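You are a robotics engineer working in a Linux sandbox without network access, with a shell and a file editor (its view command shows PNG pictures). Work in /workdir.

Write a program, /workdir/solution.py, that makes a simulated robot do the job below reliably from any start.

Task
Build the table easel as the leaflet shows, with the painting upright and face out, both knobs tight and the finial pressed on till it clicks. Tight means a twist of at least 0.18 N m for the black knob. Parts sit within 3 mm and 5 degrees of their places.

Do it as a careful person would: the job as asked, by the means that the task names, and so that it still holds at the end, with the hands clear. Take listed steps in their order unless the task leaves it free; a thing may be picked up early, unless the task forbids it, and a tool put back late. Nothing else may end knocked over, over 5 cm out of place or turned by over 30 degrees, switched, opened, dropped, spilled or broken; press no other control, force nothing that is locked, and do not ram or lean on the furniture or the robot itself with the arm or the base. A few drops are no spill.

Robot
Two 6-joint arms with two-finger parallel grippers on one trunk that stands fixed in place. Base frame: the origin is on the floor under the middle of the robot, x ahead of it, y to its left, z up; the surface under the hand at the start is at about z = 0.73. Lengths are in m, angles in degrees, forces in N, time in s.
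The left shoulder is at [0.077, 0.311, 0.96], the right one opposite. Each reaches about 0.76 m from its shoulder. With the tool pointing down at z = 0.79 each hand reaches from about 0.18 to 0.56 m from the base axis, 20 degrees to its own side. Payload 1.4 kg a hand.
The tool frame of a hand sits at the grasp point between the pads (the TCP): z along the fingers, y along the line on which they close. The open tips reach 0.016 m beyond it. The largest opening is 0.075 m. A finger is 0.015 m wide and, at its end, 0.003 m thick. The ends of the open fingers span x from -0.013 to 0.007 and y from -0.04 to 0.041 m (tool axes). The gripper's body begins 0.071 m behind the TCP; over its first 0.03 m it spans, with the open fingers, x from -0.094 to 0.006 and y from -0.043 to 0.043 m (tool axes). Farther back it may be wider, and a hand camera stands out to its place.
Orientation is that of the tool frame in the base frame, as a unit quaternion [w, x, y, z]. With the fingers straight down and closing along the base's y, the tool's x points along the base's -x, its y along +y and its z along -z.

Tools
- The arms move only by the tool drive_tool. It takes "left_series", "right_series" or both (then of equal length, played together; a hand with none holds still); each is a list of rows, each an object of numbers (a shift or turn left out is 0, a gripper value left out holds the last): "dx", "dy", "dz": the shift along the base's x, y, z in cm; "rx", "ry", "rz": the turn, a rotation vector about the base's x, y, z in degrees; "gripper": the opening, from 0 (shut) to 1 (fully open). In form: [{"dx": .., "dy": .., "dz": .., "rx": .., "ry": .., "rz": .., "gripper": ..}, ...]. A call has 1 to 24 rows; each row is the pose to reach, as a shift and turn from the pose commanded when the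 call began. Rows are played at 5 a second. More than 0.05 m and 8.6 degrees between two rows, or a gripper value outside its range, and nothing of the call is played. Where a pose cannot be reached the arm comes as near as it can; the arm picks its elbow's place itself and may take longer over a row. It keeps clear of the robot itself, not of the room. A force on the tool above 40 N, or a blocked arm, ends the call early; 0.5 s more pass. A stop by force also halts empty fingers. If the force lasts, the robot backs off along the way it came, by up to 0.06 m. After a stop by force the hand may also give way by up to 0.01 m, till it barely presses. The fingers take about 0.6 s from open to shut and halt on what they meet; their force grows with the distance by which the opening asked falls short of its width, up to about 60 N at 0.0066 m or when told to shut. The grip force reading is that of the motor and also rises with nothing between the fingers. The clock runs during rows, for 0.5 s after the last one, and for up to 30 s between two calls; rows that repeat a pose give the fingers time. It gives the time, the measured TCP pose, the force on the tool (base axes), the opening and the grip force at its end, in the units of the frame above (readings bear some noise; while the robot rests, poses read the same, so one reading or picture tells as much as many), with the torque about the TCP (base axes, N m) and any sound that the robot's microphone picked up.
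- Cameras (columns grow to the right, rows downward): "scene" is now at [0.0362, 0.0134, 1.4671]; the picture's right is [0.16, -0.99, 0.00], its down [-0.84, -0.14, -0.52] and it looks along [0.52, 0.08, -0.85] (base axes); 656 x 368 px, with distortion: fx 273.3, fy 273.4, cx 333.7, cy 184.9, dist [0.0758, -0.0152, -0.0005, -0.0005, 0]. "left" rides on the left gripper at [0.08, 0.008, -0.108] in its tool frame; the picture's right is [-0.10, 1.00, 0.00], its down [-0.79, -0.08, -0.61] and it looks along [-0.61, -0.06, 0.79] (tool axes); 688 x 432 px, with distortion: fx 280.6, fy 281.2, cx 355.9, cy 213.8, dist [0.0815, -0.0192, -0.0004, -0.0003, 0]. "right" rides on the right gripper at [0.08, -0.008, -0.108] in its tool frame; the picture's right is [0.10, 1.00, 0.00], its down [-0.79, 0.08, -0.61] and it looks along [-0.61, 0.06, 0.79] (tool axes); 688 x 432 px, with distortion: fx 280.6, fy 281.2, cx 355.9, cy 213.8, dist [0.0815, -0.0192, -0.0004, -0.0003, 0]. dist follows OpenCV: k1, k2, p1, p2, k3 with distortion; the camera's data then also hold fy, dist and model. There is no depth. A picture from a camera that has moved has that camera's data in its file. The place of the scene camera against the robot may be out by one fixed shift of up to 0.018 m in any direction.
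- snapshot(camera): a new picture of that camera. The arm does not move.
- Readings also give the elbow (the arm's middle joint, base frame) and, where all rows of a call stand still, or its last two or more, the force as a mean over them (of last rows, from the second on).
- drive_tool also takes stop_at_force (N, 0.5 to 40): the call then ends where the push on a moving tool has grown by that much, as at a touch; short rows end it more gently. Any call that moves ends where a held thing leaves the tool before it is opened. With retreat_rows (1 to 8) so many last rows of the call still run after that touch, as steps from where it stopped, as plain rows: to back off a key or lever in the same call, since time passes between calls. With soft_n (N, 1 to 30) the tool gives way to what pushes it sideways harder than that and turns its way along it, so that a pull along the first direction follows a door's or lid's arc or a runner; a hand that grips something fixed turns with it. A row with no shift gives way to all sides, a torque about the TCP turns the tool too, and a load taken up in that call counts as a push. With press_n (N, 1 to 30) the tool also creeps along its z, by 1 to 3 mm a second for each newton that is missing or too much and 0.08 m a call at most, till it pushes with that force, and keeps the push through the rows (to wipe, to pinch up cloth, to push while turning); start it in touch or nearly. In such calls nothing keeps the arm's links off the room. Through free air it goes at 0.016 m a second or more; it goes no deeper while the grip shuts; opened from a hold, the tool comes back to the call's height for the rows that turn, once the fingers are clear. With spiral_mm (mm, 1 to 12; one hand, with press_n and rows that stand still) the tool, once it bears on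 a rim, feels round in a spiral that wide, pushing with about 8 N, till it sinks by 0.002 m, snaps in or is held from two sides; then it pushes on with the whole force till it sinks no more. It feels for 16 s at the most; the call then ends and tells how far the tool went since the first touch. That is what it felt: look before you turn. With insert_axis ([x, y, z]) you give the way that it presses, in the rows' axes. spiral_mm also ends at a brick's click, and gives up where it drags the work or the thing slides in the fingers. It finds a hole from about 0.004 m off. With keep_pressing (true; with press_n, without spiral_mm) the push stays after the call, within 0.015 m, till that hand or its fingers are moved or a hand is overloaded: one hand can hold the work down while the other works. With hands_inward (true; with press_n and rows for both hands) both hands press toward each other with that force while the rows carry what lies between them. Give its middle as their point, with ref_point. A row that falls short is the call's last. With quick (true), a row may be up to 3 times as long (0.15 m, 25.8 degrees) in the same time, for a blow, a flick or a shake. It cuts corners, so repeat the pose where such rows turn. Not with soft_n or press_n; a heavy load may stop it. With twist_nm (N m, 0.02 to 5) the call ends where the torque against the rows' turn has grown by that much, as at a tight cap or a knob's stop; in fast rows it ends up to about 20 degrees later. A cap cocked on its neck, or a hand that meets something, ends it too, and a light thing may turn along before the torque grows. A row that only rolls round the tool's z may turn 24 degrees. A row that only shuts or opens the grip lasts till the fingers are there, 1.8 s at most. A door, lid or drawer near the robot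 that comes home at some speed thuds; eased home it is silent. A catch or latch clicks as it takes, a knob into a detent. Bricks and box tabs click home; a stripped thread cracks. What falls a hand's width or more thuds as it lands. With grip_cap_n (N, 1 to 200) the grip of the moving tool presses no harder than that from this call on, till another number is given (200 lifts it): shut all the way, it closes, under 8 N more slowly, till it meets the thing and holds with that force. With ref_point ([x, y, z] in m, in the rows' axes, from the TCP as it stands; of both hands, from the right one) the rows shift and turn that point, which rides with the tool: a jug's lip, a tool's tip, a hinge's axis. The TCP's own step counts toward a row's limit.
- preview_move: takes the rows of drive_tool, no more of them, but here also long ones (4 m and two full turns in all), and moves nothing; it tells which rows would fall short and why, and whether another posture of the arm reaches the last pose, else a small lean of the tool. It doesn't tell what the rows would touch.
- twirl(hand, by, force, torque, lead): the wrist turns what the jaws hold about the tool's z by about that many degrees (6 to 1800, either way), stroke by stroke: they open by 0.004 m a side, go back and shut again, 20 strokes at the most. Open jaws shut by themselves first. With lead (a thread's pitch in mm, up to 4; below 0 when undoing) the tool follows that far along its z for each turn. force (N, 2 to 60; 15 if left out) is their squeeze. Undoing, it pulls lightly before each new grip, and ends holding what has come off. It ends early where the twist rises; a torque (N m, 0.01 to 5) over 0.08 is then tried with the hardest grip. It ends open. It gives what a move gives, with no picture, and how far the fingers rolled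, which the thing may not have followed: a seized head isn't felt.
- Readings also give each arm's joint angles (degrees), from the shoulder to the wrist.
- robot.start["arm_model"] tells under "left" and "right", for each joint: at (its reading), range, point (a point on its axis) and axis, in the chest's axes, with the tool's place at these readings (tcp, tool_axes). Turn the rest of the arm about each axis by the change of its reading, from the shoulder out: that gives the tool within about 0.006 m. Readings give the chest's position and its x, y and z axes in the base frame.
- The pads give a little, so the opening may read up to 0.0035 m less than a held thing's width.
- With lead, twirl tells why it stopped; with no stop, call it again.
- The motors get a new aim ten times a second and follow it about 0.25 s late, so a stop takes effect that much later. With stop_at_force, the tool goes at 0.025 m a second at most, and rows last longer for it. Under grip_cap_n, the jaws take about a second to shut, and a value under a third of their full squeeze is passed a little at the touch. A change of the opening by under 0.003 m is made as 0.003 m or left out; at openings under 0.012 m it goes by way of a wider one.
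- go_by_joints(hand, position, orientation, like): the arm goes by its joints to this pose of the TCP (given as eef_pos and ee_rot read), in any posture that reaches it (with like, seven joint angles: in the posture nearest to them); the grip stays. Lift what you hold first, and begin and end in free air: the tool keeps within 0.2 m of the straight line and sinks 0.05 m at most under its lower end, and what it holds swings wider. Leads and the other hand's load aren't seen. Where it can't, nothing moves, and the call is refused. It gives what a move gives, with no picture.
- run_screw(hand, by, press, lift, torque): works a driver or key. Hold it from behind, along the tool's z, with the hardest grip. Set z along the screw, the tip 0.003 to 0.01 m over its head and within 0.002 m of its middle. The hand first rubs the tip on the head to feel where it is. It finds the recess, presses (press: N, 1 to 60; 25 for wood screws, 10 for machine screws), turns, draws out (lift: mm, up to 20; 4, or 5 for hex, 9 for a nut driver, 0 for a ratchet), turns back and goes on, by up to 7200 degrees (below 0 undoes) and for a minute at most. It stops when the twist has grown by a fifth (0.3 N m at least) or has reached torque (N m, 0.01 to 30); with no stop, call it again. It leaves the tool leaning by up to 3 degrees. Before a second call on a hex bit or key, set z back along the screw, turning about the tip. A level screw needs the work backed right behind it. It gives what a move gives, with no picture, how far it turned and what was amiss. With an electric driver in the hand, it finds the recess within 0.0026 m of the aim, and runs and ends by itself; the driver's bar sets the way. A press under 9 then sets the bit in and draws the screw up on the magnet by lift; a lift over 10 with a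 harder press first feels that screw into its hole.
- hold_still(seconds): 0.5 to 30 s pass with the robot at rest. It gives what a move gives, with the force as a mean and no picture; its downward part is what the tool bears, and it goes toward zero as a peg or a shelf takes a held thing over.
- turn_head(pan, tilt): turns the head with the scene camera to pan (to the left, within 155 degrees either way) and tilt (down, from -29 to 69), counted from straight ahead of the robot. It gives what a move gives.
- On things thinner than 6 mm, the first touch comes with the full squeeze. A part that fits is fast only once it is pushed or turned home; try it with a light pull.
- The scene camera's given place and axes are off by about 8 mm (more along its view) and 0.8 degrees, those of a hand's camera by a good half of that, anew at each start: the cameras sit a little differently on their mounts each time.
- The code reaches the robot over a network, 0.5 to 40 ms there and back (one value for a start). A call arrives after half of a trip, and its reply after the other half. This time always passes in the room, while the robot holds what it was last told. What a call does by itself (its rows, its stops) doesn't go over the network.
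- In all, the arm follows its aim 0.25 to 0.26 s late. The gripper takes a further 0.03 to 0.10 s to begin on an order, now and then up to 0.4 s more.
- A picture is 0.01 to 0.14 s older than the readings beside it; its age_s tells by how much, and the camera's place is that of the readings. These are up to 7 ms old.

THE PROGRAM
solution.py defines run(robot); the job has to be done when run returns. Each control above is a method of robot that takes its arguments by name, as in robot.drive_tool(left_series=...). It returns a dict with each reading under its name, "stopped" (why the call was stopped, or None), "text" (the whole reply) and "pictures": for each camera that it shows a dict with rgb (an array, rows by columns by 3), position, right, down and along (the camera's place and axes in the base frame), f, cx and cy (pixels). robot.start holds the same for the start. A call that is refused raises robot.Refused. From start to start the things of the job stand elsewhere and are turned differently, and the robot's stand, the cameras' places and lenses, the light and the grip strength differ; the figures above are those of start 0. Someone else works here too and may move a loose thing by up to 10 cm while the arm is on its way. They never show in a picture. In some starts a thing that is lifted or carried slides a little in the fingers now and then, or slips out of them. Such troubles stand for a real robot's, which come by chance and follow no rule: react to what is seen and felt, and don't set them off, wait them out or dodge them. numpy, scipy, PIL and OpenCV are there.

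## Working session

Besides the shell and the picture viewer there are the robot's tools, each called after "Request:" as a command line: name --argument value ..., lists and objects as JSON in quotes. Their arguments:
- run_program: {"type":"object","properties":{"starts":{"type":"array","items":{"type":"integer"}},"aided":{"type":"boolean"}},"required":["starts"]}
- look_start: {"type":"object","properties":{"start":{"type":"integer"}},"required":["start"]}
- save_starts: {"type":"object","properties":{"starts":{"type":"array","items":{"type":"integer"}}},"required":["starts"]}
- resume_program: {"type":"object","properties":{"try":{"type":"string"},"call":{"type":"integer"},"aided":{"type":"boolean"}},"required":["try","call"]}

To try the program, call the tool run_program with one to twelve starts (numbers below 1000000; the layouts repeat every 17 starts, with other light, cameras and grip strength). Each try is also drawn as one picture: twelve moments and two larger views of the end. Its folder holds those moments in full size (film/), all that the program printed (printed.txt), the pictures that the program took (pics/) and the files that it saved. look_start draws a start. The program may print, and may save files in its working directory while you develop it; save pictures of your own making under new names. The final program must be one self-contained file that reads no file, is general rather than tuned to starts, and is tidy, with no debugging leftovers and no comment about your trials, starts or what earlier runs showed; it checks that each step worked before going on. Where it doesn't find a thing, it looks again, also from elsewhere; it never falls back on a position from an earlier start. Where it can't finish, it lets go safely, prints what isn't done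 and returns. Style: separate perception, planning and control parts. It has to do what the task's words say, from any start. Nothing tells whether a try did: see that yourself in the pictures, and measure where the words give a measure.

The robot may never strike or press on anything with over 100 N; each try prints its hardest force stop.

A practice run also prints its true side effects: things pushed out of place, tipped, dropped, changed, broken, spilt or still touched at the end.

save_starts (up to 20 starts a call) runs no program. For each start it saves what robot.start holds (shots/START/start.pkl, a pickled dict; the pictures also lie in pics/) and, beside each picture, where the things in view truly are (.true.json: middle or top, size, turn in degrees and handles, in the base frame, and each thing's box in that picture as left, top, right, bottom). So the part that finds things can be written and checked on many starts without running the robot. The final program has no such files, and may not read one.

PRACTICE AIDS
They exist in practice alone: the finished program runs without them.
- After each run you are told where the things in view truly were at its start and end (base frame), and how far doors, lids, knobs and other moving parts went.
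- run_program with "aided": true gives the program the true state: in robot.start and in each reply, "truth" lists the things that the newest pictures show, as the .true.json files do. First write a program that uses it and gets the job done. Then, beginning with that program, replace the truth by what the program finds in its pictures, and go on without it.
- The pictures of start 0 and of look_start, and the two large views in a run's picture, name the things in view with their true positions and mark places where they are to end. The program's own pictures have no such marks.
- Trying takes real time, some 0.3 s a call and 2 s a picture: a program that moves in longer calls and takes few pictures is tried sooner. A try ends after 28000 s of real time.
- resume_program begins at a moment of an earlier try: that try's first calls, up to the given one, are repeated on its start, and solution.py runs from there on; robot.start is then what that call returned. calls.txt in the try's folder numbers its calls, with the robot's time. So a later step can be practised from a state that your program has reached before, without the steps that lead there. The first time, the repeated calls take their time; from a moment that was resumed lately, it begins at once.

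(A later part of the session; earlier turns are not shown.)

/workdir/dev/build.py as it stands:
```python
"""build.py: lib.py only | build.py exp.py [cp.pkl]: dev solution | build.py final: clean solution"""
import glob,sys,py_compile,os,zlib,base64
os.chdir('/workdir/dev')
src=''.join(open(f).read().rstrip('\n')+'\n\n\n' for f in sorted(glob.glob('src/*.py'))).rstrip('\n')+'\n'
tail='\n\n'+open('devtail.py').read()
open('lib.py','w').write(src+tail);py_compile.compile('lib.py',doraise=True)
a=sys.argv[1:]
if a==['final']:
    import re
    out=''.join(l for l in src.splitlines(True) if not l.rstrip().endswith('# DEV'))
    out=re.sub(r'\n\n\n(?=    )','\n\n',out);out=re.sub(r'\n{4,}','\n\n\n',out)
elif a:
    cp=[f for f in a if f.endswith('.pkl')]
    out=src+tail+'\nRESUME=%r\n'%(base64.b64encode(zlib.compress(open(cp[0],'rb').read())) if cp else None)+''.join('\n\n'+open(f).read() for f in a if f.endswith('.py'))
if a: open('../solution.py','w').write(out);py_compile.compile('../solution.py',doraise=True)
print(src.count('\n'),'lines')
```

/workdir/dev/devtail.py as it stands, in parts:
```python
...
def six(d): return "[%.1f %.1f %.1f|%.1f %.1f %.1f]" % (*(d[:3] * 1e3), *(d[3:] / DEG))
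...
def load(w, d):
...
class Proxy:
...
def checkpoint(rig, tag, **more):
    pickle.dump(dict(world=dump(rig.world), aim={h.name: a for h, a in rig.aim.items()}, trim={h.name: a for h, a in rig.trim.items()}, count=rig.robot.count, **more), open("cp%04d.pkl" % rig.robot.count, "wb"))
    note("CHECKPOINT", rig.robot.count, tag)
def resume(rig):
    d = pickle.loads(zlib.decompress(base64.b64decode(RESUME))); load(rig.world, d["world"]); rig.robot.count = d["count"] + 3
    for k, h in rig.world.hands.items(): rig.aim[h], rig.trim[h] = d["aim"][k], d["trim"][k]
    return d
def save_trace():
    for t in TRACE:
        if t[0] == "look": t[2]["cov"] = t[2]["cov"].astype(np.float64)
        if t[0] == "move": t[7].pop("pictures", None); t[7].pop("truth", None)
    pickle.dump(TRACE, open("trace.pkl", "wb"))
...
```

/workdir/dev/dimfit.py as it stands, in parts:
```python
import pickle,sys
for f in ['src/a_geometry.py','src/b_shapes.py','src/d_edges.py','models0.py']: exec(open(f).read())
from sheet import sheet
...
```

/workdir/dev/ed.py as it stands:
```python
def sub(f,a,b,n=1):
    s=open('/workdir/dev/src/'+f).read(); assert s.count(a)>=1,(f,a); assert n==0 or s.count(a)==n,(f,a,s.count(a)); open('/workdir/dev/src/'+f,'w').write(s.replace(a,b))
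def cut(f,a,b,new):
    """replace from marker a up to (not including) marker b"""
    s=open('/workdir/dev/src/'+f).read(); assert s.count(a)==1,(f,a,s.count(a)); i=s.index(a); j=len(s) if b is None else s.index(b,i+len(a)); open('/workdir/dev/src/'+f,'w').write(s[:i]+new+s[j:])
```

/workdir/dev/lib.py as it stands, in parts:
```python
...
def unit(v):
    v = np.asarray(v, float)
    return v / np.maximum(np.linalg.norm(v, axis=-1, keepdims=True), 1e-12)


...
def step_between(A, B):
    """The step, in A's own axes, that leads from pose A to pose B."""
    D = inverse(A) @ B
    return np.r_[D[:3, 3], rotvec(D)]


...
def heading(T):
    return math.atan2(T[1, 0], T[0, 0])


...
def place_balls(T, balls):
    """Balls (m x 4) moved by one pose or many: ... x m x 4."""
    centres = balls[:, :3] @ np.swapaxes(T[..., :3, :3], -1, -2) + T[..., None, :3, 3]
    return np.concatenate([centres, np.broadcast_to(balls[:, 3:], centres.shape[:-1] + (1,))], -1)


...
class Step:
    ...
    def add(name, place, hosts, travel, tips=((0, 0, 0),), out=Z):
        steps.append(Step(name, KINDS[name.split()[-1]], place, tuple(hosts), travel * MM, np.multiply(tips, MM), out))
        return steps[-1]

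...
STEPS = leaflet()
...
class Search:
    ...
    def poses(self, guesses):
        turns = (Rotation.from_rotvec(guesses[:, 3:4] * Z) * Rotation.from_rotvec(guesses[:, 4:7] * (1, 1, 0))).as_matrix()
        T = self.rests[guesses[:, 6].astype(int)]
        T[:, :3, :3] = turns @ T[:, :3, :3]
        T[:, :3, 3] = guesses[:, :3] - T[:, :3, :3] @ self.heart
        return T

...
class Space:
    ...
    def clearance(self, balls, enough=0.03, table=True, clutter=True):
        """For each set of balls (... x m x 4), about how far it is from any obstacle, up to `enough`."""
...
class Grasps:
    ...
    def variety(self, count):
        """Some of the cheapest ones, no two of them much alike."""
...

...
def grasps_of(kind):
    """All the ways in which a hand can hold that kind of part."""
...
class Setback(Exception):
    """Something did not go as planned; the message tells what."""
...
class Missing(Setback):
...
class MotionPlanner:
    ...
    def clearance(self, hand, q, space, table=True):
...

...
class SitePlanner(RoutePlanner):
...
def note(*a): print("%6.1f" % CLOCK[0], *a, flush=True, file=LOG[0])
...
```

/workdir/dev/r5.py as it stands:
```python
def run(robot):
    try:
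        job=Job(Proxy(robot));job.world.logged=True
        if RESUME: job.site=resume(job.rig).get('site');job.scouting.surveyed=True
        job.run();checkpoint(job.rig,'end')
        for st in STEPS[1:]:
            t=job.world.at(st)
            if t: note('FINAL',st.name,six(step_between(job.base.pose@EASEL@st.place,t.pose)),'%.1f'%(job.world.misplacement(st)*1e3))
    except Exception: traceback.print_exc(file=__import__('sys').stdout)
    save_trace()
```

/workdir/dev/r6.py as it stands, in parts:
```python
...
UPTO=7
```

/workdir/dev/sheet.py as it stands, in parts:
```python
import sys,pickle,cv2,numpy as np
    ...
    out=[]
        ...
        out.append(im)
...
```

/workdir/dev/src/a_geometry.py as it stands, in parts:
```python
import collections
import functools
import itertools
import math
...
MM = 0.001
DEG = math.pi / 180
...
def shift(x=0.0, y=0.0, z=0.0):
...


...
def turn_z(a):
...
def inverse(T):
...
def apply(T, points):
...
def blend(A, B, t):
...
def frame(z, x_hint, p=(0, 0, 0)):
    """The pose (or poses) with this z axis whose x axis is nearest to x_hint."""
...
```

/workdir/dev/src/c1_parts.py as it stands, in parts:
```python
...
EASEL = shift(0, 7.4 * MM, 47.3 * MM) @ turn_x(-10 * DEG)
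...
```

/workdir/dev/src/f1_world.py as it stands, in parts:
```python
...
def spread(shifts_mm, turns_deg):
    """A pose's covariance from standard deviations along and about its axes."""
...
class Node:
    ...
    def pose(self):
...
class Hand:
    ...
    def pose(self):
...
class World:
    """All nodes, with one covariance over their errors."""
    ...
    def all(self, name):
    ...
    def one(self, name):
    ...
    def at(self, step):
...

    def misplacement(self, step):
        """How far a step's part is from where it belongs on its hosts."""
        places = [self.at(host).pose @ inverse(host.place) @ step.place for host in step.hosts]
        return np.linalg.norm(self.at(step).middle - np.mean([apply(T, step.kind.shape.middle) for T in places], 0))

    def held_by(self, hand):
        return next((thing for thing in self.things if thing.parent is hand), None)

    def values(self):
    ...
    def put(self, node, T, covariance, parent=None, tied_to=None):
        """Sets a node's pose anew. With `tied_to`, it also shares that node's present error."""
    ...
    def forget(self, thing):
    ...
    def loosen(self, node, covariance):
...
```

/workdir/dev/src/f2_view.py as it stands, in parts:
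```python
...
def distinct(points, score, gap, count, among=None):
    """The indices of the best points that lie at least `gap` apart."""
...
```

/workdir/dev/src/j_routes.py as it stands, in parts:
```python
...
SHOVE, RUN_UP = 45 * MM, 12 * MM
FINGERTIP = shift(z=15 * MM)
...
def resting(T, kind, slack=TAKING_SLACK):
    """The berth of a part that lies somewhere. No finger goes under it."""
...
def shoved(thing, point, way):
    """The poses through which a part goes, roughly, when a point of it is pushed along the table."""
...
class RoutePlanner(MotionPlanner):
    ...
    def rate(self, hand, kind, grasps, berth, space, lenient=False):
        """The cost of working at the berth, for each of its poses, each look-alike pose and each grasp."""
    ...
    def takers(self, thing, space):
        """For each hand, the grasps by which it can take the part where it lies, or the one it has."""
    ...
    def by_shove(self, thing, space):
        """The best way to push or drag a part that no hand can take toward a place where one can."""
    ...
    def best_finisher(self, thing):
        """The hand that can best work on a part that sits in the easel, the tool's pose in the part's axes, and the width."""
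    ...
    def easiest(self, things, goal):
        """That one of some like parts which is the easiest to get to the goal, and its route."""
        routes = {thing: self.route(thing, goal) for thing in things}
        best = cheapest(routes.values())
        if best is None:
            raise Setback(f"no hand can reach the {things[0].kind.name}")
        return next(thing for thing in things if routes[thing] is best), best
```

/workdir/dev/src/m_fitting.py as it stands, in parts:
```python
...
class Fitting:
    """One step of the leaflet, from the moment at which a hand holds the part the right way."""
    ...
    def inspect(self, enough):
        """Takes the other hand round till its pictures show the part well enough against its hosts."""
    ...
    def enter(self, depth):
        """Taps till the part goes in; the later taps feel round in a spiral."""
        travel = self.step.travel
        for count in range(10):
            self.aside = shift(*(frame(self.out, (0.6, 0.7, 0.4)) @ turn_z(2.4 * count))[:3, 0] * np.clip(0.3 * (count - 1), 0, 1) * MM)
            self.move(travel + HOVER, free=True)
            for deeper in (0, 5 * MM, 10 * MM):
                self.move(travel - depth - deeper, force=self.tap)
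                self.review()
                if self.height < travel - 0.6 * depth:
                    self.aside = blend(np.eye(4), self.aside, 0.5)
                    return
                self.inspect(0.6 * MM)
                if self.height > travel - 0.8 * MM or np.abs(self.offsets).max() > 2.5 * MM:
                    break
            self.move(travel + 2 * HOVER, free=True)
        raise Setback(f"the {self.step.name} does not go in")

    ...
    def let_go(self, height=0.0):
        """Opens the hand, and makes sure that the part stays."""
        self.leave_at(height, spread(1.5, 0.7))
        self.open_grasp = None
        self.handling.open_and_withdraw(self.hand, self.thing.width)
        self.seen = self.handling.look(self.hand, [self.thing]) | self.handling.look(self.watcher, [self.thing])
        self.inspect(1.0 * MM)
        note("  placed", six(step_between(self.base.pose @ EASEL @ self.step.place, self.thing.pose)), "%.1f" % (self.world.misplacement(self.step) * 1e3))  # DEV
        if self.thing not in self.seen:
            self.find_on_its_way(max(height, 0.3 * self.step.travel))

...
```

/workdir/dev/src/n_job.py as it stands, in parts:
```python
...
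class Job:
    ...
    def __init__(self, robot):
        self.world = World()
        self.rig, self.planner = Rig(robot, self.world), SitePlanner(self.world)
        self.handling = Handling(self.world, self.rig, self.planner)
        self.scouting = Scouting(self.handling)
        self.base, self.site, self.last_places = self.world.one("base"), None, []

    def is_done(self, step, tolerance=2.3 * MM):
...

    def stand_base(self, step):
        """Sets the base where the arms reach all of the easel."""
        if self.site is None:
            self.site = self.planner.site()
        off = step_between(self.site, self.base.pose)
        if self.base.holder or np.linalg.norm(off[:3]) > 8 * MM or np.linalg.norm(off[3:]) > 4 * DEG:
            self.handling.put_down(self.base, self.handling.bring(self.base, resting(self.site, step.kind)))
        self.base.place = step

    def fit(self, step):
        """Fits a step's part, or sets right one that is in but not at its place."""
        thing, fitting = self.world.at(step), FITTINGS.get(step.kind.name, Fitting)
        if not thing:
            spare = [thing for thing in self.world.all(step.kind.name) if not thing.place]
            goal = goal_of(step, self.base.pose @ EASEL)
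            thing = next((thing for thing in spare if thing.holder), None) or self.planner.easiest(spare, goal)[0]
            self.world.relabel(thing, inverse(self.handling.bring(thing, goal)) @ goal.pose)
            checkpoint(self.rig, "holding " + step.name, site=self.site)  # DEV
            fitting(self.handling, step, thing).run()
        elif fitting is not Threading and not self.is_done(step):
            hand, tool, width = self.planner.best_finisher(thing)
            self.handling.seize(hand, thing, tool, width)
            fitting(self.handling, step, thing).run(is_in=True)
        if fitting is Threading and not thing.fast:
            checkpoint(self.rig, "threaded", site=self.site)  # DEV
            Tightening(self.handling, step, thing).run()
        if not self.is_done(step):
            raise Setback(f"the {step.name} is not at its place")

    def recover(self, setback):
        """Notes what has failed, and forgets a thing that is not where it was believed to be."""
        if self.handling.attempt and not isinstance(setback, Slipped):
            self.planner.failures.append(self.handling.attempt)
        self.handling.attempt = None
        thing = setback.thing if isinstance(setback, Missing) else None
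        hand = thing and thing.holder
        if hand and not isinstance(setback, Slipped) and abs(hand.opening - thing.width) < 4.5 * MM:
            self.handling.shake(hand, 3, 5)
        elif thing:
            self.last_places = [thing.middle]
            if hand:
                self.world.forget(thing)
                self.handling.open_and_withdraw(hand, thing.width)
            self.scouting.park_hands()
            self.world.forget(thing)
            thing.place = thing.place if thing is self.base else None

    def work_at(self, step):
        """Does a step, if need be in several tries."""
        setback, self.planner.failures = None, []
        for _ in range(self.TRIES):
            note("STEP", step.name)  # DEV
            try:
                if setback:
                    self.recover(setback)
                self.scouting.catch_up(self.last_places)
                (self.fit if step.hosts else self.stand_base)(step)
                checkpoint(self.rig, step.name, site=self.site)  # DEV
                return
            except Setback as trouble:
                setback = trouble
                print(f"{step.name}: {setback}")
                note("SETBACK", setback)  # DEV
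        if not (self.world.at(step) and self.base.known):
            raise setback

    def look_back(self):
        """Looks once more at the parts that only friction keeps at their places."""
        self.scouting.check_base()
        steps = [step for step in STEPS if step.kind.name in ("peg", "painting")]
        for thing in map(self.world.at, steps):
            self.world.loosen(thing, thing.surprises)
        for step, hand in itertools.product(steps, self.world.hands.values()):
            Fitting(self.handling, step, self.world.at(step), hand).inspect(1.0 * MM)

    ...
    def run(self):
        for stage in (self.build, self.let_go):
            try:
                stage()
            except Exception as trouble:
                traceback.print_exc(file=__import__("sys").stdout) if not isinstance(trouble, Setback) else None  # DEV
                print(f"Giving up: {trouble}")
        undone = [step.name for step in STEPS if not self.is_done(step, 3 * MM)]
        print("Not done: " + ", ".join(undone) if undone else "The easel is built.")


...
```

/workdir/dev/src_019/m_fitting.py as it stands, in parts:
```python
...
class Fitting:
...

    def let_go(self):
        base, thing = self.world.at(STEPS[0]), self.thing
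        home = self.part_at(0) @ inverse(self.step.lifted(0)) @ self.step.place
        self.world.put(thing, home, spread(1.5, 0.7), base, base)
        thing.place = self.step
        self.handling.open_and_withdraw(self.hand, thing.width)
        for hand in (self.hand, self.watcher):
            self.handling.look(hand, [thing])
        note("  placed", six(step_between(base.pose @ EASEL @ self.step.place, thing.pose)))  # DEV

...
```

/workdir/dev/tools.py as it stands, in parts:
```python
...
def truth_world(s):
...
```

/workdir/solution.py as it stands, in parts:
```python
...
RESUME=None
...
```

```bash
cd /workdir/dev; cat > e1.py <<'EOF'
from ed import *
sub('a_geometry.py','import collections\n','import collections\nimport contextlib\n')
sub('m_fitting.py','self.aside = blend(np.eye(4), self.aside, 0.5)','self.aside = np.eye(4)')
sub('m_fitting.py','''            self.aside = shift(*(frame(self.out, (0.6, 0.7, 0.4)) @ turn_z(2.4 * count))[:3, 0] * np.clip(0.3 * (count - 1), 0, 1) * MM)
''','''            across = (frame(self.out, (0.6, 0.7, 0.4)) @ turn_z(count * 137 * DEG))[:3, 0]
            self.aside = shift(*across * np.clip(0.3 * (count - 1), 0, 1) * MM)
''')
cut('n_job.py','''        self.base, self.site, self.last_places''','''    def stand_base''','''        self.base, self.site, self.last_places, self.done = self.world.one("base"), None, [], set()

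    def is_home(self, step):
        if step.kind.name in ("knob", "finial"):
            return self.world.at(step).fast
        off = self.world.misplacement(step)
        return abs(off[2]) < 1.6 * MM if step.kind.name == "peg" else np.linalg.norm(off) < 2.3 * MM

''')
sub('n_job.py','elif fitting is not Threading and not self.is_done(step):','elif fitting is not Threading and not self.is_home(step):')
sub('n_job.py','''        if not self.is_done(step):
            raise Setback(f"the {step.name} is not at its place")''','''        if not self.is_home(step):
            if np.linalg.norm(self.world.misplacement(step) * (1, 1, 0)) > 15 * MM:
                self.world.put(thing, thing.pose, spread(1, 1), None, thing)
                thing.place = None
            raise Setback(f"the {step.name} is not at its place")''')
sub('n_job.py','''        elif thing:
            self.last_places''','''        elif thing is self.base or thing and thing.place not in self.done:
            self.last_places''')
sub('n_job.py','''                (self.fit if step.hosts else self.stand_base)(step)
''','''                (self.fit if step.hosts else self.stand_base)(step)
                self.done.add(step)
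''')
cut('n_job.py','''    def look_back(self):''','''    def let_go(self):''','''    def look_back(self, step):
        """Looks again at a part that only friction keeps at its place, and sets it right if it has crept."""
        thing = self.world.at(step)
        self.world.loosen(thing, thing.surprises)
        for hand in self.world.hands.values():
            with contextlib.suppress(Setback):
                Fitting(self.handling, step, thing, hand).inspect(0.8 * MM)
        note("LOOK BACK", step.name, self.world.misplacement(step) / MM)  # DEV
        if not self.is_home(step):
            self.work_at(step)
            if np.linalg.norm(self.world.misplacement(step)) > 3 * MM:
                self.done.discard(step)

    def build(self):
        for step in STEPS:
            self.work_at(step)
            if step.name in ("right collar", "left knob", "right knob", "finial"):
                for earlier in STEPS:
                    if earlier.kind.name == "peg" or earlier.kind.name == "painting" and step is STEPS[-1]:
                        self.look_back(earlier)

''')
sub('n_job.py','if not self.is_done(step, 3 * MM)]','if step not in self.done]')
cut('f1_world.py','''    def misplacement(self, step):''','''    def held_by''','''    def misplacement(self, step):
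        """The shift of a step's part, in its own axes, from where it belongs on its hosts."""
        thing, places = self.at(step), [self.at(host).pose @ inverse(host.place) @ step.place for host in step.hosts]
        return (thing.middle - np.mean([apply(T, thing.shape.middle) for T in places], 0)) @ thing.pose[:3, :3]

''')
sub('m_fitting.py','"%.1f" % (self.world.misplacement(self.step) * 1e3))','self.world.misplacement(self.step) * 1e3)')
EOF
python e1.py; cat ed.py; sed -i "s/'%.1f'%(job.world.misplacement(st)\*1e3)/job.world.misplacement(st)*1e3/" r5.py; cat r6.py; python build.py; sed -n 1,125p src/n_job.py | grep -n "is_done" ; ls ../runs/030_start20/*.pkl ../runs/027_start20/*.pkl | tail -12
```

```text
def sub(f,a,b,n=1):
    s=open('/workdir/dev/src/'+f).read(); assert s.count(a)>=1,(f,a); assert n==0 or s.count(a)==n,(f,a,s.count(a)); open('/workdir/dev/src/'+f,'w').write(s.replace(a,b))
def cut(f,a,b,new):
    """replace from marker a up to (not including) marker b"""
    s=open('/workdir/dev/src/'+f).read(); assert s.count(a)==1,(f,a,s.count(a)); i=s.index(a); j=len(s) if b is None else s.index(b,i+len(a)); open('/workdir/dev/src/'+f,'w').write(s[:i]+new+s[j:])
def run(robot):
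    try:
        job=Job(Proxy(robot));job.world.logged=True
        if RESUME: job.site=resume(job.rig).get('site');job.scouting.surveyed=True
        for step in STEPS[:UPTO]:
            if not job.is_done(step): job.work_at(step)
    except Exception: traceback.print_exc(file=__import__('sys').stdout)
    save_trace()
UPTO=7
3650 lines
../runs/027_start20/cp0652.pkl
../runs/027_start20/cp0665.pkl
../runs/027_start20/cp0686.pkl
../runs/027_start20/cp0706.pkl
../runs/027_start20/cp0794.pkl
../runs/027_start20/cp0807.pkl
../runs/027_start20/cp0819.pkl
../runs/027_start20/cp0845.pkl
../runs/027_start20/cp0868.pkl
../runs/030_start20/cp0884.pkl
../runs/030_start20/cp0900.pkl
../runs/030_start20/trace.pkl
```

```bash
cd /workdir/dev; cat > e1.py <<'EOF'
from ed import *
sub('n_job.py','''        for step in STEPS:
            self.work_at(step)
''','''        for step in STEPS:
            if step in self.done or STEPS.index(step) >= UPTO: continue  # DEV
            self.work_at(step)
''')
EOF
python e1.py; echo "UPTO = 99" >> devtail.py
cat > r5.py <<'EOF'
def run(robot):
    try:
        job=Job(Proxy(robot));job.world.logged=True
        if RESUME:
            job.site=resume(job.rig).get('site');job.scouting.surveyed=True
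            job.done={st for st in STEPS if job.world.at(st) and (st.kind.name not in('knob','finial') or job.is_home(st))}
        job.run();checkpoint(job.rig,'end')
        for st in STEPS[1:]:
            t=job.world.at(st)
            if t: note('FINAL',st.name,six(step_between(job.base.pose@EASEL@st.place,t.pose)),job.world.misplacement(st)*1e3)
    except Exception: traceback.print_exc(file=__import__('sys').stdout)
    save_trace()
EOF
(cat r5.py; echo "UPTO=7") > r6.py
python build.py
cat > pg1.py <<'EOF'
from tools import *
import sys
for f in sys.argv[1:]:
  w=load(World(),pickle.load(open(f,'rb'))['world']);P=SitePlanner(w)
  print(f,w.one('base').pose[:2,3],heading(w.one('base').pose)/DEG)
  for st in STEPS[4:6]:
    t=w.at(st)
    for d in (2,4,-3):
        w.put(t,w.at(st.hosts[0]).pose@inverse(st.hosts[0].place)@st.place@shift(z=d*MM),spread(1,1),w.one('base'))
        t0=time.time()
        try:
            h,tool,width=P.best_finisher(t);print(' ',st.name,d,h.name,tool[:3,3]*1e3,(inverse(w.one('base').pose@EASEL)@t.pose@tool)[:3,2],(inverse(w.one('base').pose@EASEL)@t.pose@tool)[:3,1],'%.1fs'%(time.time()-t0))
        except Setback as e: print(' ',st.name,d,e)
EOF
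python pg1.py ../runs/030_start20/cp0884.pkl $(for r in 027_start22 027_start33 026_start0 026_start1; do ls ../runs/$r/cp*.pkl | tail -1; done)
```

```text
3651 lines
../runs/030_start20/cp0884.pkl [0.3  0.12] -179.03570723620632
  left peg 2 no hand can reach the left peg
  left peg 4 no hand can reach the left peg
  left peg -3 no hand can reach the left peg
  right peg 2 no hand can reach the right peg
  right peg 4 no hand can reach the right peg
  right peg -3 no hand can reach the right peg
../runs/027_start22/cp0927.pkl [0.42 0.06] -168.6682802956493
  left peg 2 right [-0.   -5.41 32.98] [ 0.   -0.8  -0.61] [-1. -0. -0.] 0.1s
  left peg 4 right [-0.   -5.41 32.98] [ 0.   -0.8  -0.61] [-1. -0. -0.] 0.1s
  left peg -3 no hand can reach the left peg
  right peg 2 right [-1.79 -6.69 32.17] [ 0.19 -0.71 -0.68] [-0.96 -0.   -0.26] 0.1s
  right peg 4 right [-1.79 -6.69 32.17] [ 0.19 -0.71 -0.68] [-0.96 -0.   -0.26] 0.1s
  right peg -3 no hand can reach the right peg
../runs/027_start33/cp0833.pkl [0.42 0.03] -168.48342686112414
  left peg 2 right [-0.   -5.41 32.98] [-0.   -0.8  -0.61] [-1.  0.  0.] 0.2s
  left peg 4 right [-0.   -5.41 32.98] [-0.   -0.8  -0.61] [-1.  0.  0.] 0.2s
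  left peg -3 right [-0.   -5.41 32.98] [-0.   -0.8  -0.61] [-1.  0.  0.] 0.1s
  right peg 2 right [-0.   -6.93 32.17] [-0.01 -0.71 -0.7 ] [-1.    0.01  0.  ] 0.1s
  right peg 4 right [-0.   -6.93 32.17] [-0.01 -0.71 -0.7 ] [-1.    0.01  0.  ] 0.1s
  right peg -3 no hand can reach the right peg
../runs/026_start0/cp0499.pkl [0.42 0.06] -169.00355571326804
  left peg 2 right [-0.   -5.41 32.98] [ 0.  -0.8 -0.6] [-1. -0. -0.] 0.1s
  left peg 4 right [-0.   -5.41 32.98] [ 0.  -0.8 -0.6] [-1. -0. -0.] 0.1s
  left peg -3 no hand can reach the left peg
  right peg 2 right [-1.79 -6.69 32.17] [ 0.19 -0.71 -0.68] [-0.96 -0.   -0.26] 0.1s
  right peg 4 no hand can reach the right peg
  right peg -3 no hand can reach the right peg
../runs/026_start1/cp0195.pkl [0.3  0.03] -179.58619499637598Traceback (most recent call last):
  File "/workdir/dev/pg1.py", line 9, in <module>
    w.put(t,w.at(st.hosts[0]).pose@inverse(st.hosts[0].place)@st.place@shift(z=d*MM),spread(1,1),w.one('base'))
    ~~~~~^^^^^^^^^^^^^^^^^^^^^^^^^^^^^^^^^^^^^^^^^^^^^^^^^^^^^^^^^^^^^^^^^^^^^^^^^^^^^^^^^^^^^^^^^^^^^^^^^^^^^^
  File "/workdir/dev/lib.py", line 3718, in f
    try: return plain(w, *a, **k)
                ~~~~~^^^^^^^^^^^^
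  File "/workdir/dev/lib.py", line 1208, in put
    node.parent, node.local = parent, T if parent is None else inverse(parent.pose) @ T
    ^^^^^^^^^^^
AttributeError: 'NoneType' object has no attribute 'parent' and no __dict__ for setting new attributes
```

```bash
cd /workdir/dev; cat > sh1.py <<'EOF'
from tools import *
import sys
def trial(w,name):
    P=SitePlanner(w);t=w.one(name)
    for it in range(4):
        space=P.space(without=t);n={h.name:len(g) for h,g in P.takers(t,space).items()}
        print('  at',t.middle,round(heading(t.pose)/DEG),n)
        if sum(n.values())>2: break
        t0=time.time();r=P.by_shove(t,space)
        if not r: print('  none');break
        tips=(r.pose@FINGERTIP)[:,:3,3];way=unit(tips[1]-tips[0])
        print('  ',r.hand.name,'cost %.1f'%r.cost,'from',apply(inverse(t.pose),tips[0])*1e3,'way',way,'z',r.pose[0,:3,2],'%.1fs'%(time.time()-t0))
        t.local=shoved(t,tips[0]+RUN_UP*way,SHOVE*way)[-1]
if sys.argv[1].endswith('.pkl'): trial(load(World(),pickle.load(open(sys.argv[1],'rb'))['world']),sys.argv[2])
else:
    for a in sys.argv[1:]:
        n,name=a.split(':');print(a);trial(truth_world(int(n)),name)
EOF
grep -n "def truth_world" -A25 tools.py; python sh1.py ../runs/027_start25/cp0261.pkl ledge; python sh1.py 8:ledge 11:finial 16:finial 5:finial 10:finial 3:ledge
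```

```text
38:def truth_world(s):
39-    w=World();st=pickle.load(open(f'/workdir/shots/{s}/start.pkl','rb'))
40-    for h in HANDS:
41-        w.arm_moved(w.hands[h],PARKED.copy(),np.zeros(6));w.hands[h].lens=Lens(st['pictures'][h])
42-    for n,T in poses_from_truth(truth_things(s)):
43-        t=next(t for t in w.all(n) if not t.known);w.put(t,T,spread(1,.5))
44-    return w
  at [0.61 0.54 0.75] 129 {'left': 0, 'right': 0}
  none
8:ledge
  at [0.61 0.54 0.75] -51 {'left': 0, 'right': 0}
   left cost 20.6 from [-66.   0.   7.] way [-1.   -0.04  0.  ] z [ 0.32  0.2  -0.92] 0.2s
  at [0.58 0.56 0.75] -34 {'left': 125, 'right': 0}
11:finial
  at [ 0.64 -0.32  0.75] 141 {'left': 0, 'right': 0}
  none
16:finial
  at [ 0.49 -0.3   0.75] -83 {'left': 0, 'right': 0}
   right cost 21.7 from [-1.3   2.06 48.68] way [-0.99 -0.12  0.  ] z [-0.21 -0.18 -0.96] 0.1s
  at [ 0.44 -0.31  0.75] -68 {'left': 0, 'right': 4}
5:finial
  at [ 0.59 -0.28  0.75] -126 {'left': 0, 'right': 5}
10:finial
  at [ 0.63 -0.32  0.75] 91 {'left': 0, 'right': 8}
3:ledge
  at [0.61 0.65 0.74] 0 {'left': 18, 'right': 0}
```

```bash
cd /workdir/dev; cat > sh2.py <<'EOF'
from tools import *
import sys
n,name=sys.argv[1].split(':')
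w=load(World(),pickle.load(open(n,'rb'))['world']) if n.endswith('.pkl') else truth_world(int(n))
P=SitePlanner(w);t=w.one(name);space=P.space(without=t)
print(t.pose.round(3));print([(o.kind.name,((o.middle-t.middle)*1e3).round()) for o in w.things if np.linalg.norm(o.middle-t.middle)<0.13])
for hand in w.hands.values():
  for hook in {False,bool(t.kind.hooks)}:
    pushes=P.pushes(hand,t,space,hook);tips=(pushes@FINGERTIP)[...,:3,3];print(hand.name,hook,len(pushes))
    grasps=grasps_of(t.kind).variety(300)
    for k in distinct(tips.reshape(-1,6),np.zeros(len(tips)),10*MM,12):
        way=unit(tips[k,1]-tips[k,0]);poses=shoved(t,tips[k,0]+12*MM*way,SHOVE*way)
        gaps=space.clearance(place_balls(shift(z=4*MM)@poses,t.kind.balls),table=False)
        cost=P.rate(hand,t.kind,grasps,resting(poses[-1],t.kind),space)
        print((apply(inverse(t.pose),tips[k,0])*1e3).round(),way[:2],(gaps*1e3).round(),np.isfinite(cost).sum(),'%.3f'%(np.linalg.norm(t.middle-hand.shoulder.pose[:3,3])-np.linalg.norm(apply(poses[-1],t.shape.middle)-hand.shoulder.pose[:3,3])),round(heading(poses[-1])/DEG))
EOF
python sh2.py 11:finial; python sh2.py ../runs/027_start25/cp0261.pkl:ledge; grep -h "route\|SETBACK\|CHECKP" ../runs/021_start11/log.txt ../runs/021_start11/printed.txt | tail -5 | cut -c1-200; ls ../shots/11/pics
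```

```text
[[-0.78 -0.09 -0.62  0.65]
 [ 0.63 -0.11 -0.77 -0.3 ]
 [ 0.   -0.99  0.14  0.74]
 [ 0.    0.    0.    1.  ]]
[('painting', array([-53., -40.,  44.])), ('collar', array([-76.,  27.,  -7.])), ('knob', array([-91., -88.,  -5.])), ('knob', array([-1., 49., -3.])), ('finial', array([0., 0., 0.])), ('board', array([-53.,  60.,   0.]))]
left False 0
right False 1
[16.  1. 41.] [0.98 0.19] [4. 4. 4. 4. 4.] 0 -0.037 173
[[-0.63 -0.69  0.35  0.6 ]
 [ 0.78 -0.54  0.32  0.53]
 [-0.03  0.48  0.88  0.75]
 [ 0.    0.    0.    1.  ]]
[('ledge', array([0., 0., 0.]))]
left False 0
left True 0
right False 0
right True 0
1179.1 CHECKPOINT 658 threaded
1382.5 CHECKPOINT 724 left knob
1388.6  route knob 3.0 right goal [-7.  0. 16.] [ 0.61 -0.   -0.79] [ 0.  1. -0.] [ 0.26 -0.06  0.98]
1417.0  route knob 2.4 right goal [-3. -5. 17.] [ 0.25  0.43 -0.87] [-0.87  0.5  -0.  ] [ 0.26 -0.06  0.98]
1424.4  route knob 2.4 right goal [-3. -5. 17.] [ 0.25  0.43 -0.87] [-0.87  0.5  -0.  ] [ 0.26 -0.06  0.98]
000_left.json
000_left.png
000_left.true.json
000_right.json
000_right.png
000_right.true.json
000_scene.json
000_scene.png
000_scene.true.jsongrep: ../runs/021_start11/log.txt: No such file or directory
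```

```bash
cd /workdir; python -c "
from PIL import Image
a=Image.open('shots/11/pics/000_scene.png');b=Image.open('shots/11/pics/000_right.png')
c=a.crop((380,60,620,260)).resize((720,600),Image.LANCZOS)
o=Image.new('RGB',(720+688,600));o.paste(c,(0,0));o.paste(b,(720,0));o.save('/tmp/v.png')"; cd dev; grep -n "def poses_from_truth" -A22 tools.py; python - <<'EOF'
import json
for s in (11,):
  for t in json.load(open(f'/workdir/shots/{s}/pics/000_scene.true.json'))['things'] if isinstance(json.load(open(f'/workdir/shots/{s}/pics/000_scene.true.json')),dict) else json.load(open(f'/workdir/shots/{s}/pics/000_scene.true.json')):
    if 'finial' in t['name']: print(t)
EOF
```

```text
32:def poses_from_truth(things):
33-    out=[(NAMES[t['name']],truth_pose(t)) for t in things if t['name'] in NAMES and NAMES[t['name']] not in('tray','board')]
34-    m=next(T for n,T in out if n=='mast');p=next(T for n,T in out if n=='painting')
35-    c=apply(m,(0.0185*-1,0,0.1195));out.append(('tray',shift(c[0],c[1],TABLE_Z)@turn_z(heading(m))))
36-    c=apply(p,(0,-0.1,0));out.append(('board',shift(c[0],c[1],TABLE_Z)@turn_z(heading(p)+math.pi/2)))
37-    return out
38-def truth_world(s):
39-    w=World();st=pickle.load(open(f'/workdir/shots/{s}/start.pkl','rb'))
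40-    for h in HANDS:
41-        w.arm_moved(w.hands[h],PARKED.copy(),np.zeros(6));w.hands[h].lens=Lens(st['pictures'][h])
42-    for n,T in poses_from_truth(truth_things(s)):
43-        t=next(t for t in w.all(n) if not t.known);w.put(t,T,spread(1,.5))
44-    return w
{'name': 'walnut finial', 'centre': [0.636, -0.319, 0.747], 'size': [0.024, 0.024, 0.037], 'yaw': 141.0, 'tilt': 83, 'foot_top_z': [0.733, 0.761], 'box': [479, 221, 488, 225]}
```

View /tmp/v.png

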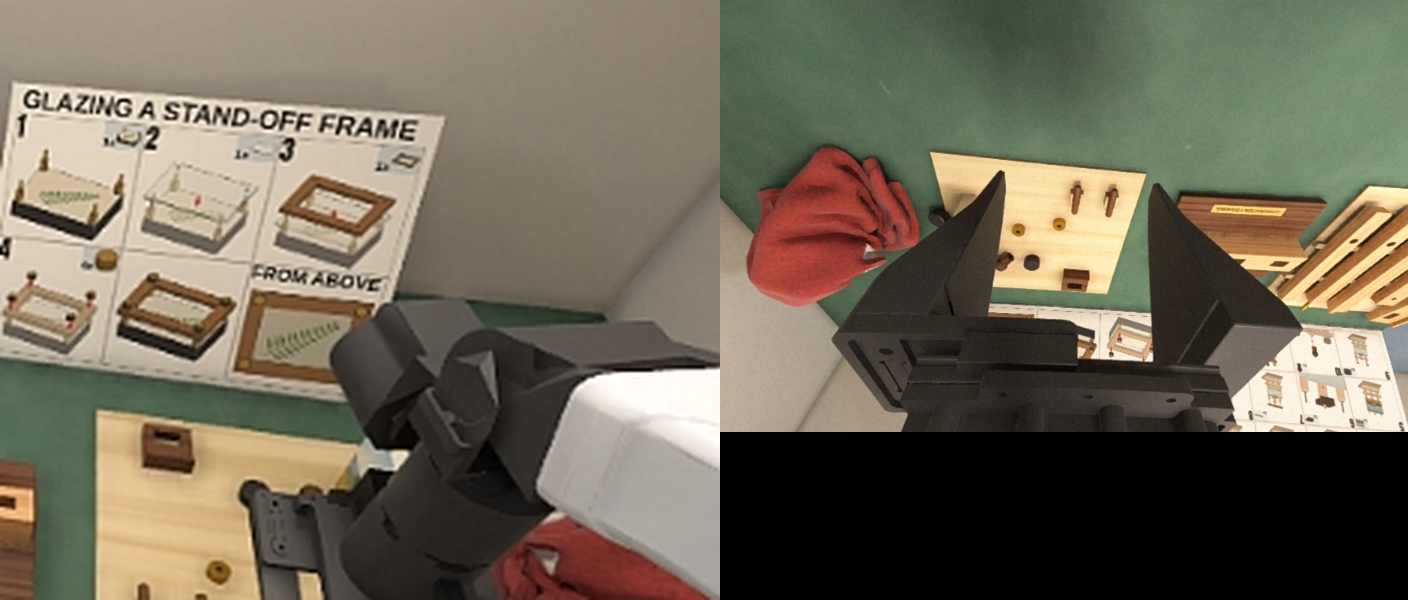

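```bash
cd /workdir/dev; cat >> tools.py <<'EOF'
def truth_before(s,name):
    w=truth_world(s)
    for st in STEPS[1:]:
        if st.kind.name==name: break
        w.forget(next(t for t in w.all(st.kind.name) if t.known))
    return w
EOF
sed -i 's/truth_world(int(n))/truth_before(int(n),name)/' sh1.py sh2.py;  python sh1.py 8:ledge 11:finial 16:finial 5:finial 10:finial 3:ledge
```

```text
8:ledge
  at [0.61 0.54 0.75] -51 {'left': 0, 'right': 0}
   left cost 20.6 from [-66.   0.   7.] way [-1.   -0.04  0.  ] z [ 0.32  0.2  -0.92] 0.2s
  at [0.58 0.56 0.75] -34 {'left': 125, 'right': 0}
11:finial
  at [ 0.64 -0.32  0.75] 141 {'left': 0, 'right': 16}
16:finialTraceback (most recent call last):
  File "/workdir/dev/sh1.py", line 17, in <module>
    n,name=a.split(':');print(a);trial(truth_before(int(n),name),name)
                                       ~~~~~~~~~~~~^^^^^^^^^^^^^
  File "/workdir/dev/tools.py", line 49, in truth_before
    w.forget(next(t for t in w.all(st.kind.name) if t.known))
             ~~~~^^^^^^^^^^^^^^^^^^^^^^^^^^^^^^^^^^^^^^^^^^^
StopIteration
```

```bash
cd /workdir/dev; sed -i 's/        w.forget(next(t for t in w.all(st.kind.name) if t.known))/        [w.forget(t) for t in w.all(st.kind.name)]/' tools.py; python sh1.py 16:finial 5:finial 10:finial 3:ledge; cat > e1.py <<'EOF'
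from ed import *
sub('j_routes.py','''            raise Setback(f"no hand can reach the {things[0].kind.name}")''','''            raise Missing(things[0], "seems to be out of reach")''')
EOF
python e1.py; python build.py r5.py
```

```text
16:finial
  at [ 0.49 -0.3   0.75] -83 {'left': 0, 'right': 0}
   right cost 21.0 from [-1.3   2.06 48.68] way [-0.99 -0.12  0.  ] z [-0.21 -0.18 -0.96] 0.1s
  at [ 0.44 -0.31  0.75] -68 {'left': 0, 'right': 51}
5:finial
  at [ 0.59 -0.28  0.75] -126 {'left': 0, 'right': 19}
10:finial
  at [ 0.63 -0.32  0.75] 91 {'left': 0, 'right': 22}
3:ledge
  at [0.61 0.65 0.74] 0 {'left': 18, 'right': 0}
3651 lines
```

Request:
run_program --starts '[37,39,42,28]' --aided true

```text
start 37: the program ran to its end; ended at 541 s after 177 calls; force stops 0; side effects: none; picture: runs/031_start37/film.png
truly, at the start (base frame, m): easel base middle [0.412, 0.157, 0.756], turned 179.0 degrees; easel upright middle [0.549, 0.309, 0.752], turned -86.0 degrees; stop peg middle [0.443, 0.003, 0.749], turned -94.0 degrees; brass collar middle [0.496, -0.089, 0.74], turned 161.0 degrees; easel upright middle [0.545, 0.363, 0.752], turned -86.0 degrees; stop peg middle [0.439, -0.047, 0.749], turned -94.0 degrees; brass collar middle [0.515, -0.158, 0.74], turned -119.0 degrees; easel mast middle [0.541, 0.419, 0.752], turned -86.0 degrees; easel ledge middle [0.608, 0.645, 0.74], turned 0.0 degrees; top rail middle [0.563, 0.525, 0.751], turned 159.0 degrees; landscape painting middle [0.53, -0.203, 0.791], turned 176.0 degrees; canvas holder middle [0.637, -0.039, 0.746], turned 86.0 degrees; black knob middle [0.588, 0.02, 0.744], turned -49.0 degrees; black knob middle [0.602, -0.116, 0.744], turned -71.0 degrees; walnut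 finial middle [0.427, -0.244, 0.743], turned -26.0 degrees; red team shirt middle [0.516, -0.389, 0.765], its own corners (two of the hem, then the upper outer ends) [[0.436, -0.383, 0.732], [0.515, -0.363, 0.731], [0.534, -0.487, 0.731], [0.456, -0.316, 0.733]], the middle of its top edge [0.608, -0.441, 0.732], 18% lying open
truly, at the end (base frame, m): easel base middle [0.412, 0.157, 0.756], turned 179.0 degrees; easel upright middle [0.549, 0.309, 0.752], turned -86.0 degrees; stop peg middle [0.443, 0.003, 0.749], turned -94.0 degrees; brass collar middle [0.496, -0.089, 0.74], turned 161.0 degrees; easel upright middle [0.545, 0.363, 0.752], turned -86.0 degrees; stop peg middle [0.439, -0.047, 0.749], turned -94.0 degrees; brass collar middle [0.515, -0.158, 0.74], turned -119.0 degrees; easel mast middle [0.541, 0.419, 0.752], turned -86.0 degrees; easel ledge middle [0.608, 0.645, 0.74], turned 0.0 degrees; top rail middle [0.563, 0.525, 0.751], turned 159.0 degrees; landscape painting middle [0.53, -0.203, 0.791], turned 176.0 degrees; canvas holder middle [0.637, -0.039, 0.746], turned 86.0 degrees; black knob middle [0.588, 0.02, 0.744], turned -49.0 degrees; black knob middle [0.602, -0.116, 0.744], turned -71.0 degrees; walnut finial middle [0.427, -0.244, 0.743], turned -26.0 degrees; red team shirt middle [0.516, -0.389, 0.765], its own corners (two of the hem, then the upper outer ends) [[0.436, -0.383, 0.732], [0.515, -0.363, 0.731], [0.534, -0.487, 0.731], [0.456, -0.316, 0.733]], the middle of its top edge [0.608, -0.441, 0.732], 18% lying open
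base: the peg was not found
base: the holder was not found
base: the holder was not found
Traceback (most recent call last):
  File "solution.py", line 3642, in run
    stage()
    ~~~~~^^
  File "solution.py", line 3623, in build
    self.work_at(step)
    ~~~~~~~~~~~~^^^^^^
  File "solution.py", line 3595, in work_at
    self.scouting.catch_up(self.last_places)
    ~~~~~~~~~~~~~~~~~~~~~~^^^^^^^^^^^^^^^^^^
  File "solution.py", line 3067, in catch_up
    self.survey()
    ~~~~~~~~~~~^^
  File "solution.py", line 3042, in survey
    self.find_parts(points_around([self.world.one(name).middle for name in ("tray", "board")], 0.25))
    ~~~~~~~~~~~~~~~^^^^^^^^^^^^^^^^^^^^^^^^^^^^^^^^^^^^^^^^^^^^^^^^^^^^^^^^^^^^^^^^^^^^^^^^^^^^^^^^^^
  File "solution.py", line 3026, in find_parts
    self.look_over(points, 3 if count else 5)
    ~~~~~~~~~~~~~~^^^^^^^^^^^^^^^^^^^^^^^^^^^
  File "solution.py", line 3006, in look_over
    posture, gain = self.planner.best_overview(hand, points, self.finder.shots)
                    ~~~~~~~~~~~~~~~~~~~~~~~~~~^^^^^^^^^^^^^^^^^^^^^^^^^^^^^^^^^
  File "solution.py", line 2201, in best_overview
    postures = [posture for focus in self.random.choice(points, 4, p=need / need.sum())
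                                     ~~~~~~~~~~~~~~~~~~^^^^^^^^^^^^^^^^^^^^^^^^^^^^^^^^
  File "numpy/random/_generator.pyx", line 869, in numpy.random._generator.Generator.choice
ValueError: a cannot be empty unless no samples are taken
Giving up: a cannot be empty unless no samples are taken
Not done: base, mast, left upright, right upright, left peg, right peg, ledge, painting, holder, rail, left collar, right collar, left knob, right knob, finial

start 39: the program ran to its end; ended at 2308 s after 1133 calls; force stops 0; side effects: none; picture: runs/031_start39/film.png
truly, at the start (base frame, m): easel base middle [0.504, 0.07, 0.756], turned -80.0 degrees; easel upright middle [0.538, 0.233, 0.752], turned -90.0 degrees; stop peg middle [0.418, -0.125, 0.749], turned -86.0 degrees; brass collar middle [0.507, -0.149, 0.74], turned 88.0 degrees; easel upright middle [0.538, 0.287, 0.752], turned -90.0 degrees; stop peg middle [0.421, -0.175, 0.749], turned -86.0 degrees; brass collar middle [0.375, -0.22, 0.739], turned 72.0 degrees; easel mast middle [0.539, 0.343, 0.752], turned -90.0 degrees; easel ledge middle [0.515, 0.529, 0.751], turned -157.0 degrees; top rail middle [0.544, 0.421, 0.751], turned 178.0 degrees; landscape painting middle [0.53, -0.318, 0.791], turned -176.0 degrees; canvas holder middle [0.616, -0.142, 0.746], turned 94.0 degrees; black knob middle [0.529, -0.233, 0.744], turned -28.0 degrees; black knob middle [0.402, -0.357, 0.744], turned 174.0 degrees; walnut finial middle [0.593, -0.281, 0.747], turned -126.0 degrees; fittings board middle [0.524, -0.218, 0.745], turned -86.0 degrees
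truly, at the end (base frame, m): easel base middle [0.482, 0.073, 0.756], turned 167.0 degrees; easel upright middle [0.413, 0.065, 0.869], turned 167.0 degrees; stop peg middle [0.543, 0.045, 0.798], turned 169.0 degrees; brass collar middle [0.537, 0.017, 0.98], turned 45.0 degrees; easel upright middle [0.541, 0.036, 0.869], turned 167.0 degrees; easel mast middle [0.477, 0.05, 0.87], turned 167.0 degrees; easel ledge middle [0.481, 0.067, 0.815], turned 167.0 degrees; top rail middle [0.473, 0.033, 0.969], turned 167.0 degrees; landscape painting middle [0.452, 0.074, 0.874], turned 166.0 degrees; canvas holder middle [0.476, 0.047, 0.931], turned 166.0 degrees; black knob middle [0.409, 0.044, 0.992], turned 90.0 degrees; black knob middle [0.537, 0.015, 0.992], turned -50.0 degrees; walnut finial middle [0.472, 0.027, 1.002], turned 89.0 degrees; shipping label middle [0.383, 0.661, 0.805], turned -90.0 degrees; red team shirt middle [0.516, -0.489, 0.765], its own corners (two of the hem, then the upper outer ends) [[0.436, -0.483, 0.732], [0.515, -0.463, 0.731], [0.534, -0.587, 0.731], [0.456, -0.416, 0.733]], the middle of its top edge [0.608, -0.541, 0.732], 18% lying open; label feeder middle [0.409, 0.661, 0.767], turned -90.0 degrees
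painting: the painting is not at its place
painting: the left arm did not get where it was sent
painting: the left arm did not get where it was sent
holder: the right arm did not get where it was sent
holder: the holder is not where it was
right peg: the right peg is not at its place
left knob: the knob is not where it was
left peg: the left peg is not at its place
finial: the right arm was stopped: out of reach, approached as far as the arm can: row 3 (row 3: joint 4 at its end (1 is at the shoulder); short by 0.007 m and 1.0 degrees)
finial: the finial seems to be out of reach
painting: the right arm did not get where it was sent
The easel is built.

start 42: the program ran to its end; ended at 760 s after 298 calls; force stops 0; side effects: none; picture: runs/031_start42/film.png
truly, at the start (base frame, m): easel base middle [0.454, 0.078, 0.756], turned -86.0 degrees; easel upright middle [0.551, 0.234, 0.752], turned -95.0 degrees; stop peg middle [0.429, -0.101, 0.749], turned -93.0 degrees; brass collar middle [0.546, -0.258, 0.74], turned -66.0 degrees; easel upright middle [0.556, 0.288, 0.752], turned -95.0 degrees; stop peg middle [0.426, -0.15, 0.749], turned -93.0 degrees; brass collar middle [0.4, -0.275, 0.74], turned 33.0 degrees; easel mast middle [0.562, 0.343, 0.752], turned -95.0 degrees; easel ledge middle [0.615, 0.541, 0.75], turned -51.0 degrees; top rail middle [0.561, 0.407, 0.751], turned -5.0 degrees; landscape painting middle [0.519, -0.305, 0.791], turned 177.0 degrees; canvas holder middle [0.624, -0.14, 0.746], turned 87.0 degrees; black knob middle [0.467, -0.256, 0.744], turned 7.0 degrees; black knob middle [0.406, -0.19, 0.744], turned 98.0 degrees; walnut finial middle [0.4, -0.324, 0.747], turned -121.0 degrees; fittings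 board middle [0.524, -0.205, 0.745], turned -93.0 degrees
truly, at the end (base frame, m): easel base middle [0.454, 0.078, 0.756], turned -86.0 degrees; easel upright middle [0.551, 0.234, 0.752], turned -95.0 degrees; stop peg middle [0.429, -0.101, 0.749], turned -93.0 degrees; brass collar middle [0.546, -0.258, 0.74], turned -66.0 degrees; easel upright middle [0.556, 0.288, 0.752], turned -95.0 degrees; stop peg middle [0.426, -0.15, 0.749], turned -93.0 degrees; brass collar middle [0.4, -0.275, 0.74], turned 33.0 degrees; easel mast middle [0.562, 0.343, 0.752], turned -95.0 degrees; easel ledge middle [0.615, 0.541, 0.75], turned -51.0 degrees; top rail middle [0.561, 0.407, 0.751], turned -5.0 degrees; landscape painting middle [0.519, -0.305, 0.791], turned 177.0 degrees; canvas holder middle [0.624, -0.14, 0.746], turned 87.0 degrees; black knob middle [0.467, -0.256, 0.744], turned 7.0 degrees; black knob middle [0.406, -0.19, 0.744], turned 98.0 degrees; walnut finial middle [0.4, -0.324, 0.747], turned -121.0 degrees; shipping label middle [0.383, 0.661, 0.805], turned -90.0 degrees
base: the ledge was not found
base: the ledge was not found
base: the ledge was not found
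base: the ledge was not found
base: the ledge was not found
base: the ledge was not found
base: the ledge was not found
Giving up: the ledge was not found
Not done: base, mast, left upright, right upright, left peg, right peg, ledge, painting, holder, rail, left collar, right collar, left knob, right knob, finial

start 28: the program ran to its end; ended at 2275 s after 1338 calls; force stops 0; side effects: te rail is still touched; picture: runs/031_start28/film.png
truly, at the start (base frame, m): easel base middle [0.544, 0.04, 0.756], turned -88.0 degrees; easel upright middle [0.577, 0.199, 0.752], turned -89.0 degrees; stop peg middle [0.483, -0.159, 0.749], turned -90.0 degrees; brass collar middle [0.54, -0.229, 0.74], turned -132.0 degrees; easel upright middle [0.576, 0.253, 0.752], turned -89.0 degrees; stop peg middle [0.483, -0.209, 0.749], turned -90.0 degrees; brass collar middle [0.56, -0.292, 0.74], turned -147.0 degrees; easel mast middle [0.577, 0.309, 0.752], turned -89.0 degrees; easel ledge middle [0.635, 0.444, 0.753], turned 173.0 degrees; top rail middle [0.57, 0.372, 0.751], turned 1.0 degrees; landscape painting middle [0.583, -0.359, 0.791], turned 180.0 degrees; canvas holder middle [0.68, -0.189, 0.746], turned 90.0 degrees; black knob middle [0.545, -0.407, 0.742], turned -81.0 degrees; black knob middle [0.635, -0.27, 0.744], turned 77.0 degrees; walnut finial middle [0.636, -0.319, 0.747], turned 141.0 degrees; shipping label middle [0.433, 0.611, 0.805], turned -90.0 degrees
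truly, at the end (base frame, m): easel base middle [0.334, 0.068, 0.756], turned 167.0 degrees; easel upright middle [0.393, 0.029, 0.869], turned -13.0 degrees; brass collar middle [0.54, -0.229, 0.74], turned -132.0 degrees; easel upright middle [0.265, 0.059, 0.869], turned -13.0 degrees; brass collar middle [0.56, -0.293, 0.74], turned -147.0 degrees; easel mast middle [0.331, 0.041, 0.87], turned -13.0 degrees; easel ledge middle [0.333, 0.061, 0.815], turned 167.0 degrees; top rail middle [0.305, 0.42, 1.029], turned 7.0 degrees; landscape painting middle [0.332, 0.059, 0.874], turned 167.0 degrees; canvas holder middle [0.332, 0.037, 0.93], turned 167.0 degrees; black knob middle [0.545, -0.407, 0.742], turned -81.0 degrees; black knob middle [0.635, -0.271, 0.744], turned 77.0 degrees; walnut finial middle [0.638, -0.315, 0.747], turned 74.0 degrees; shipping label middle [0.433, 0.611, 0.805], turned -90.0 degrees; label feeder middle [0.459, 0.611, 0.767], turned -90.0 degrees; red team shirt middle [0.566, -0.539, 0.765], its own corners (two of the hem, then the upper outer ends) [[0.486, -0.533, 0.732], [0.565, -0.513, 0.731], [0.584, -0.637, 0.731], [0.506, -0.466, 0.733]], the middle of its top edge [0.658, -0.591, 0.732], 18% lying open
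mast: the mast does not go home
mast: the mast does not go home
mast: the mast does not go home
mast: the mast does not go home
mast: the mast does not go home
mast: the mast does not go home
mast: the mast does not go home
holder: the holder is not at its place
holder: the holder is not at its place
holder: the holder is not at its place
holder: the holder is not at its place
holder: the holder is not at its place
holder: the holder is not at its place
holder: the holder is not at its place
rail: the rail does not go in
rail: the rail does not go in
rail: the rail does not go in
rail: the rail does not go in
rail: the rail does not go in
rail: the rail does not go in
rail: the rail does not go in
Giving up: the rail does not go in
Not done: mast, holder, rail, left collar, right collar, left knob, right knob, finial
```

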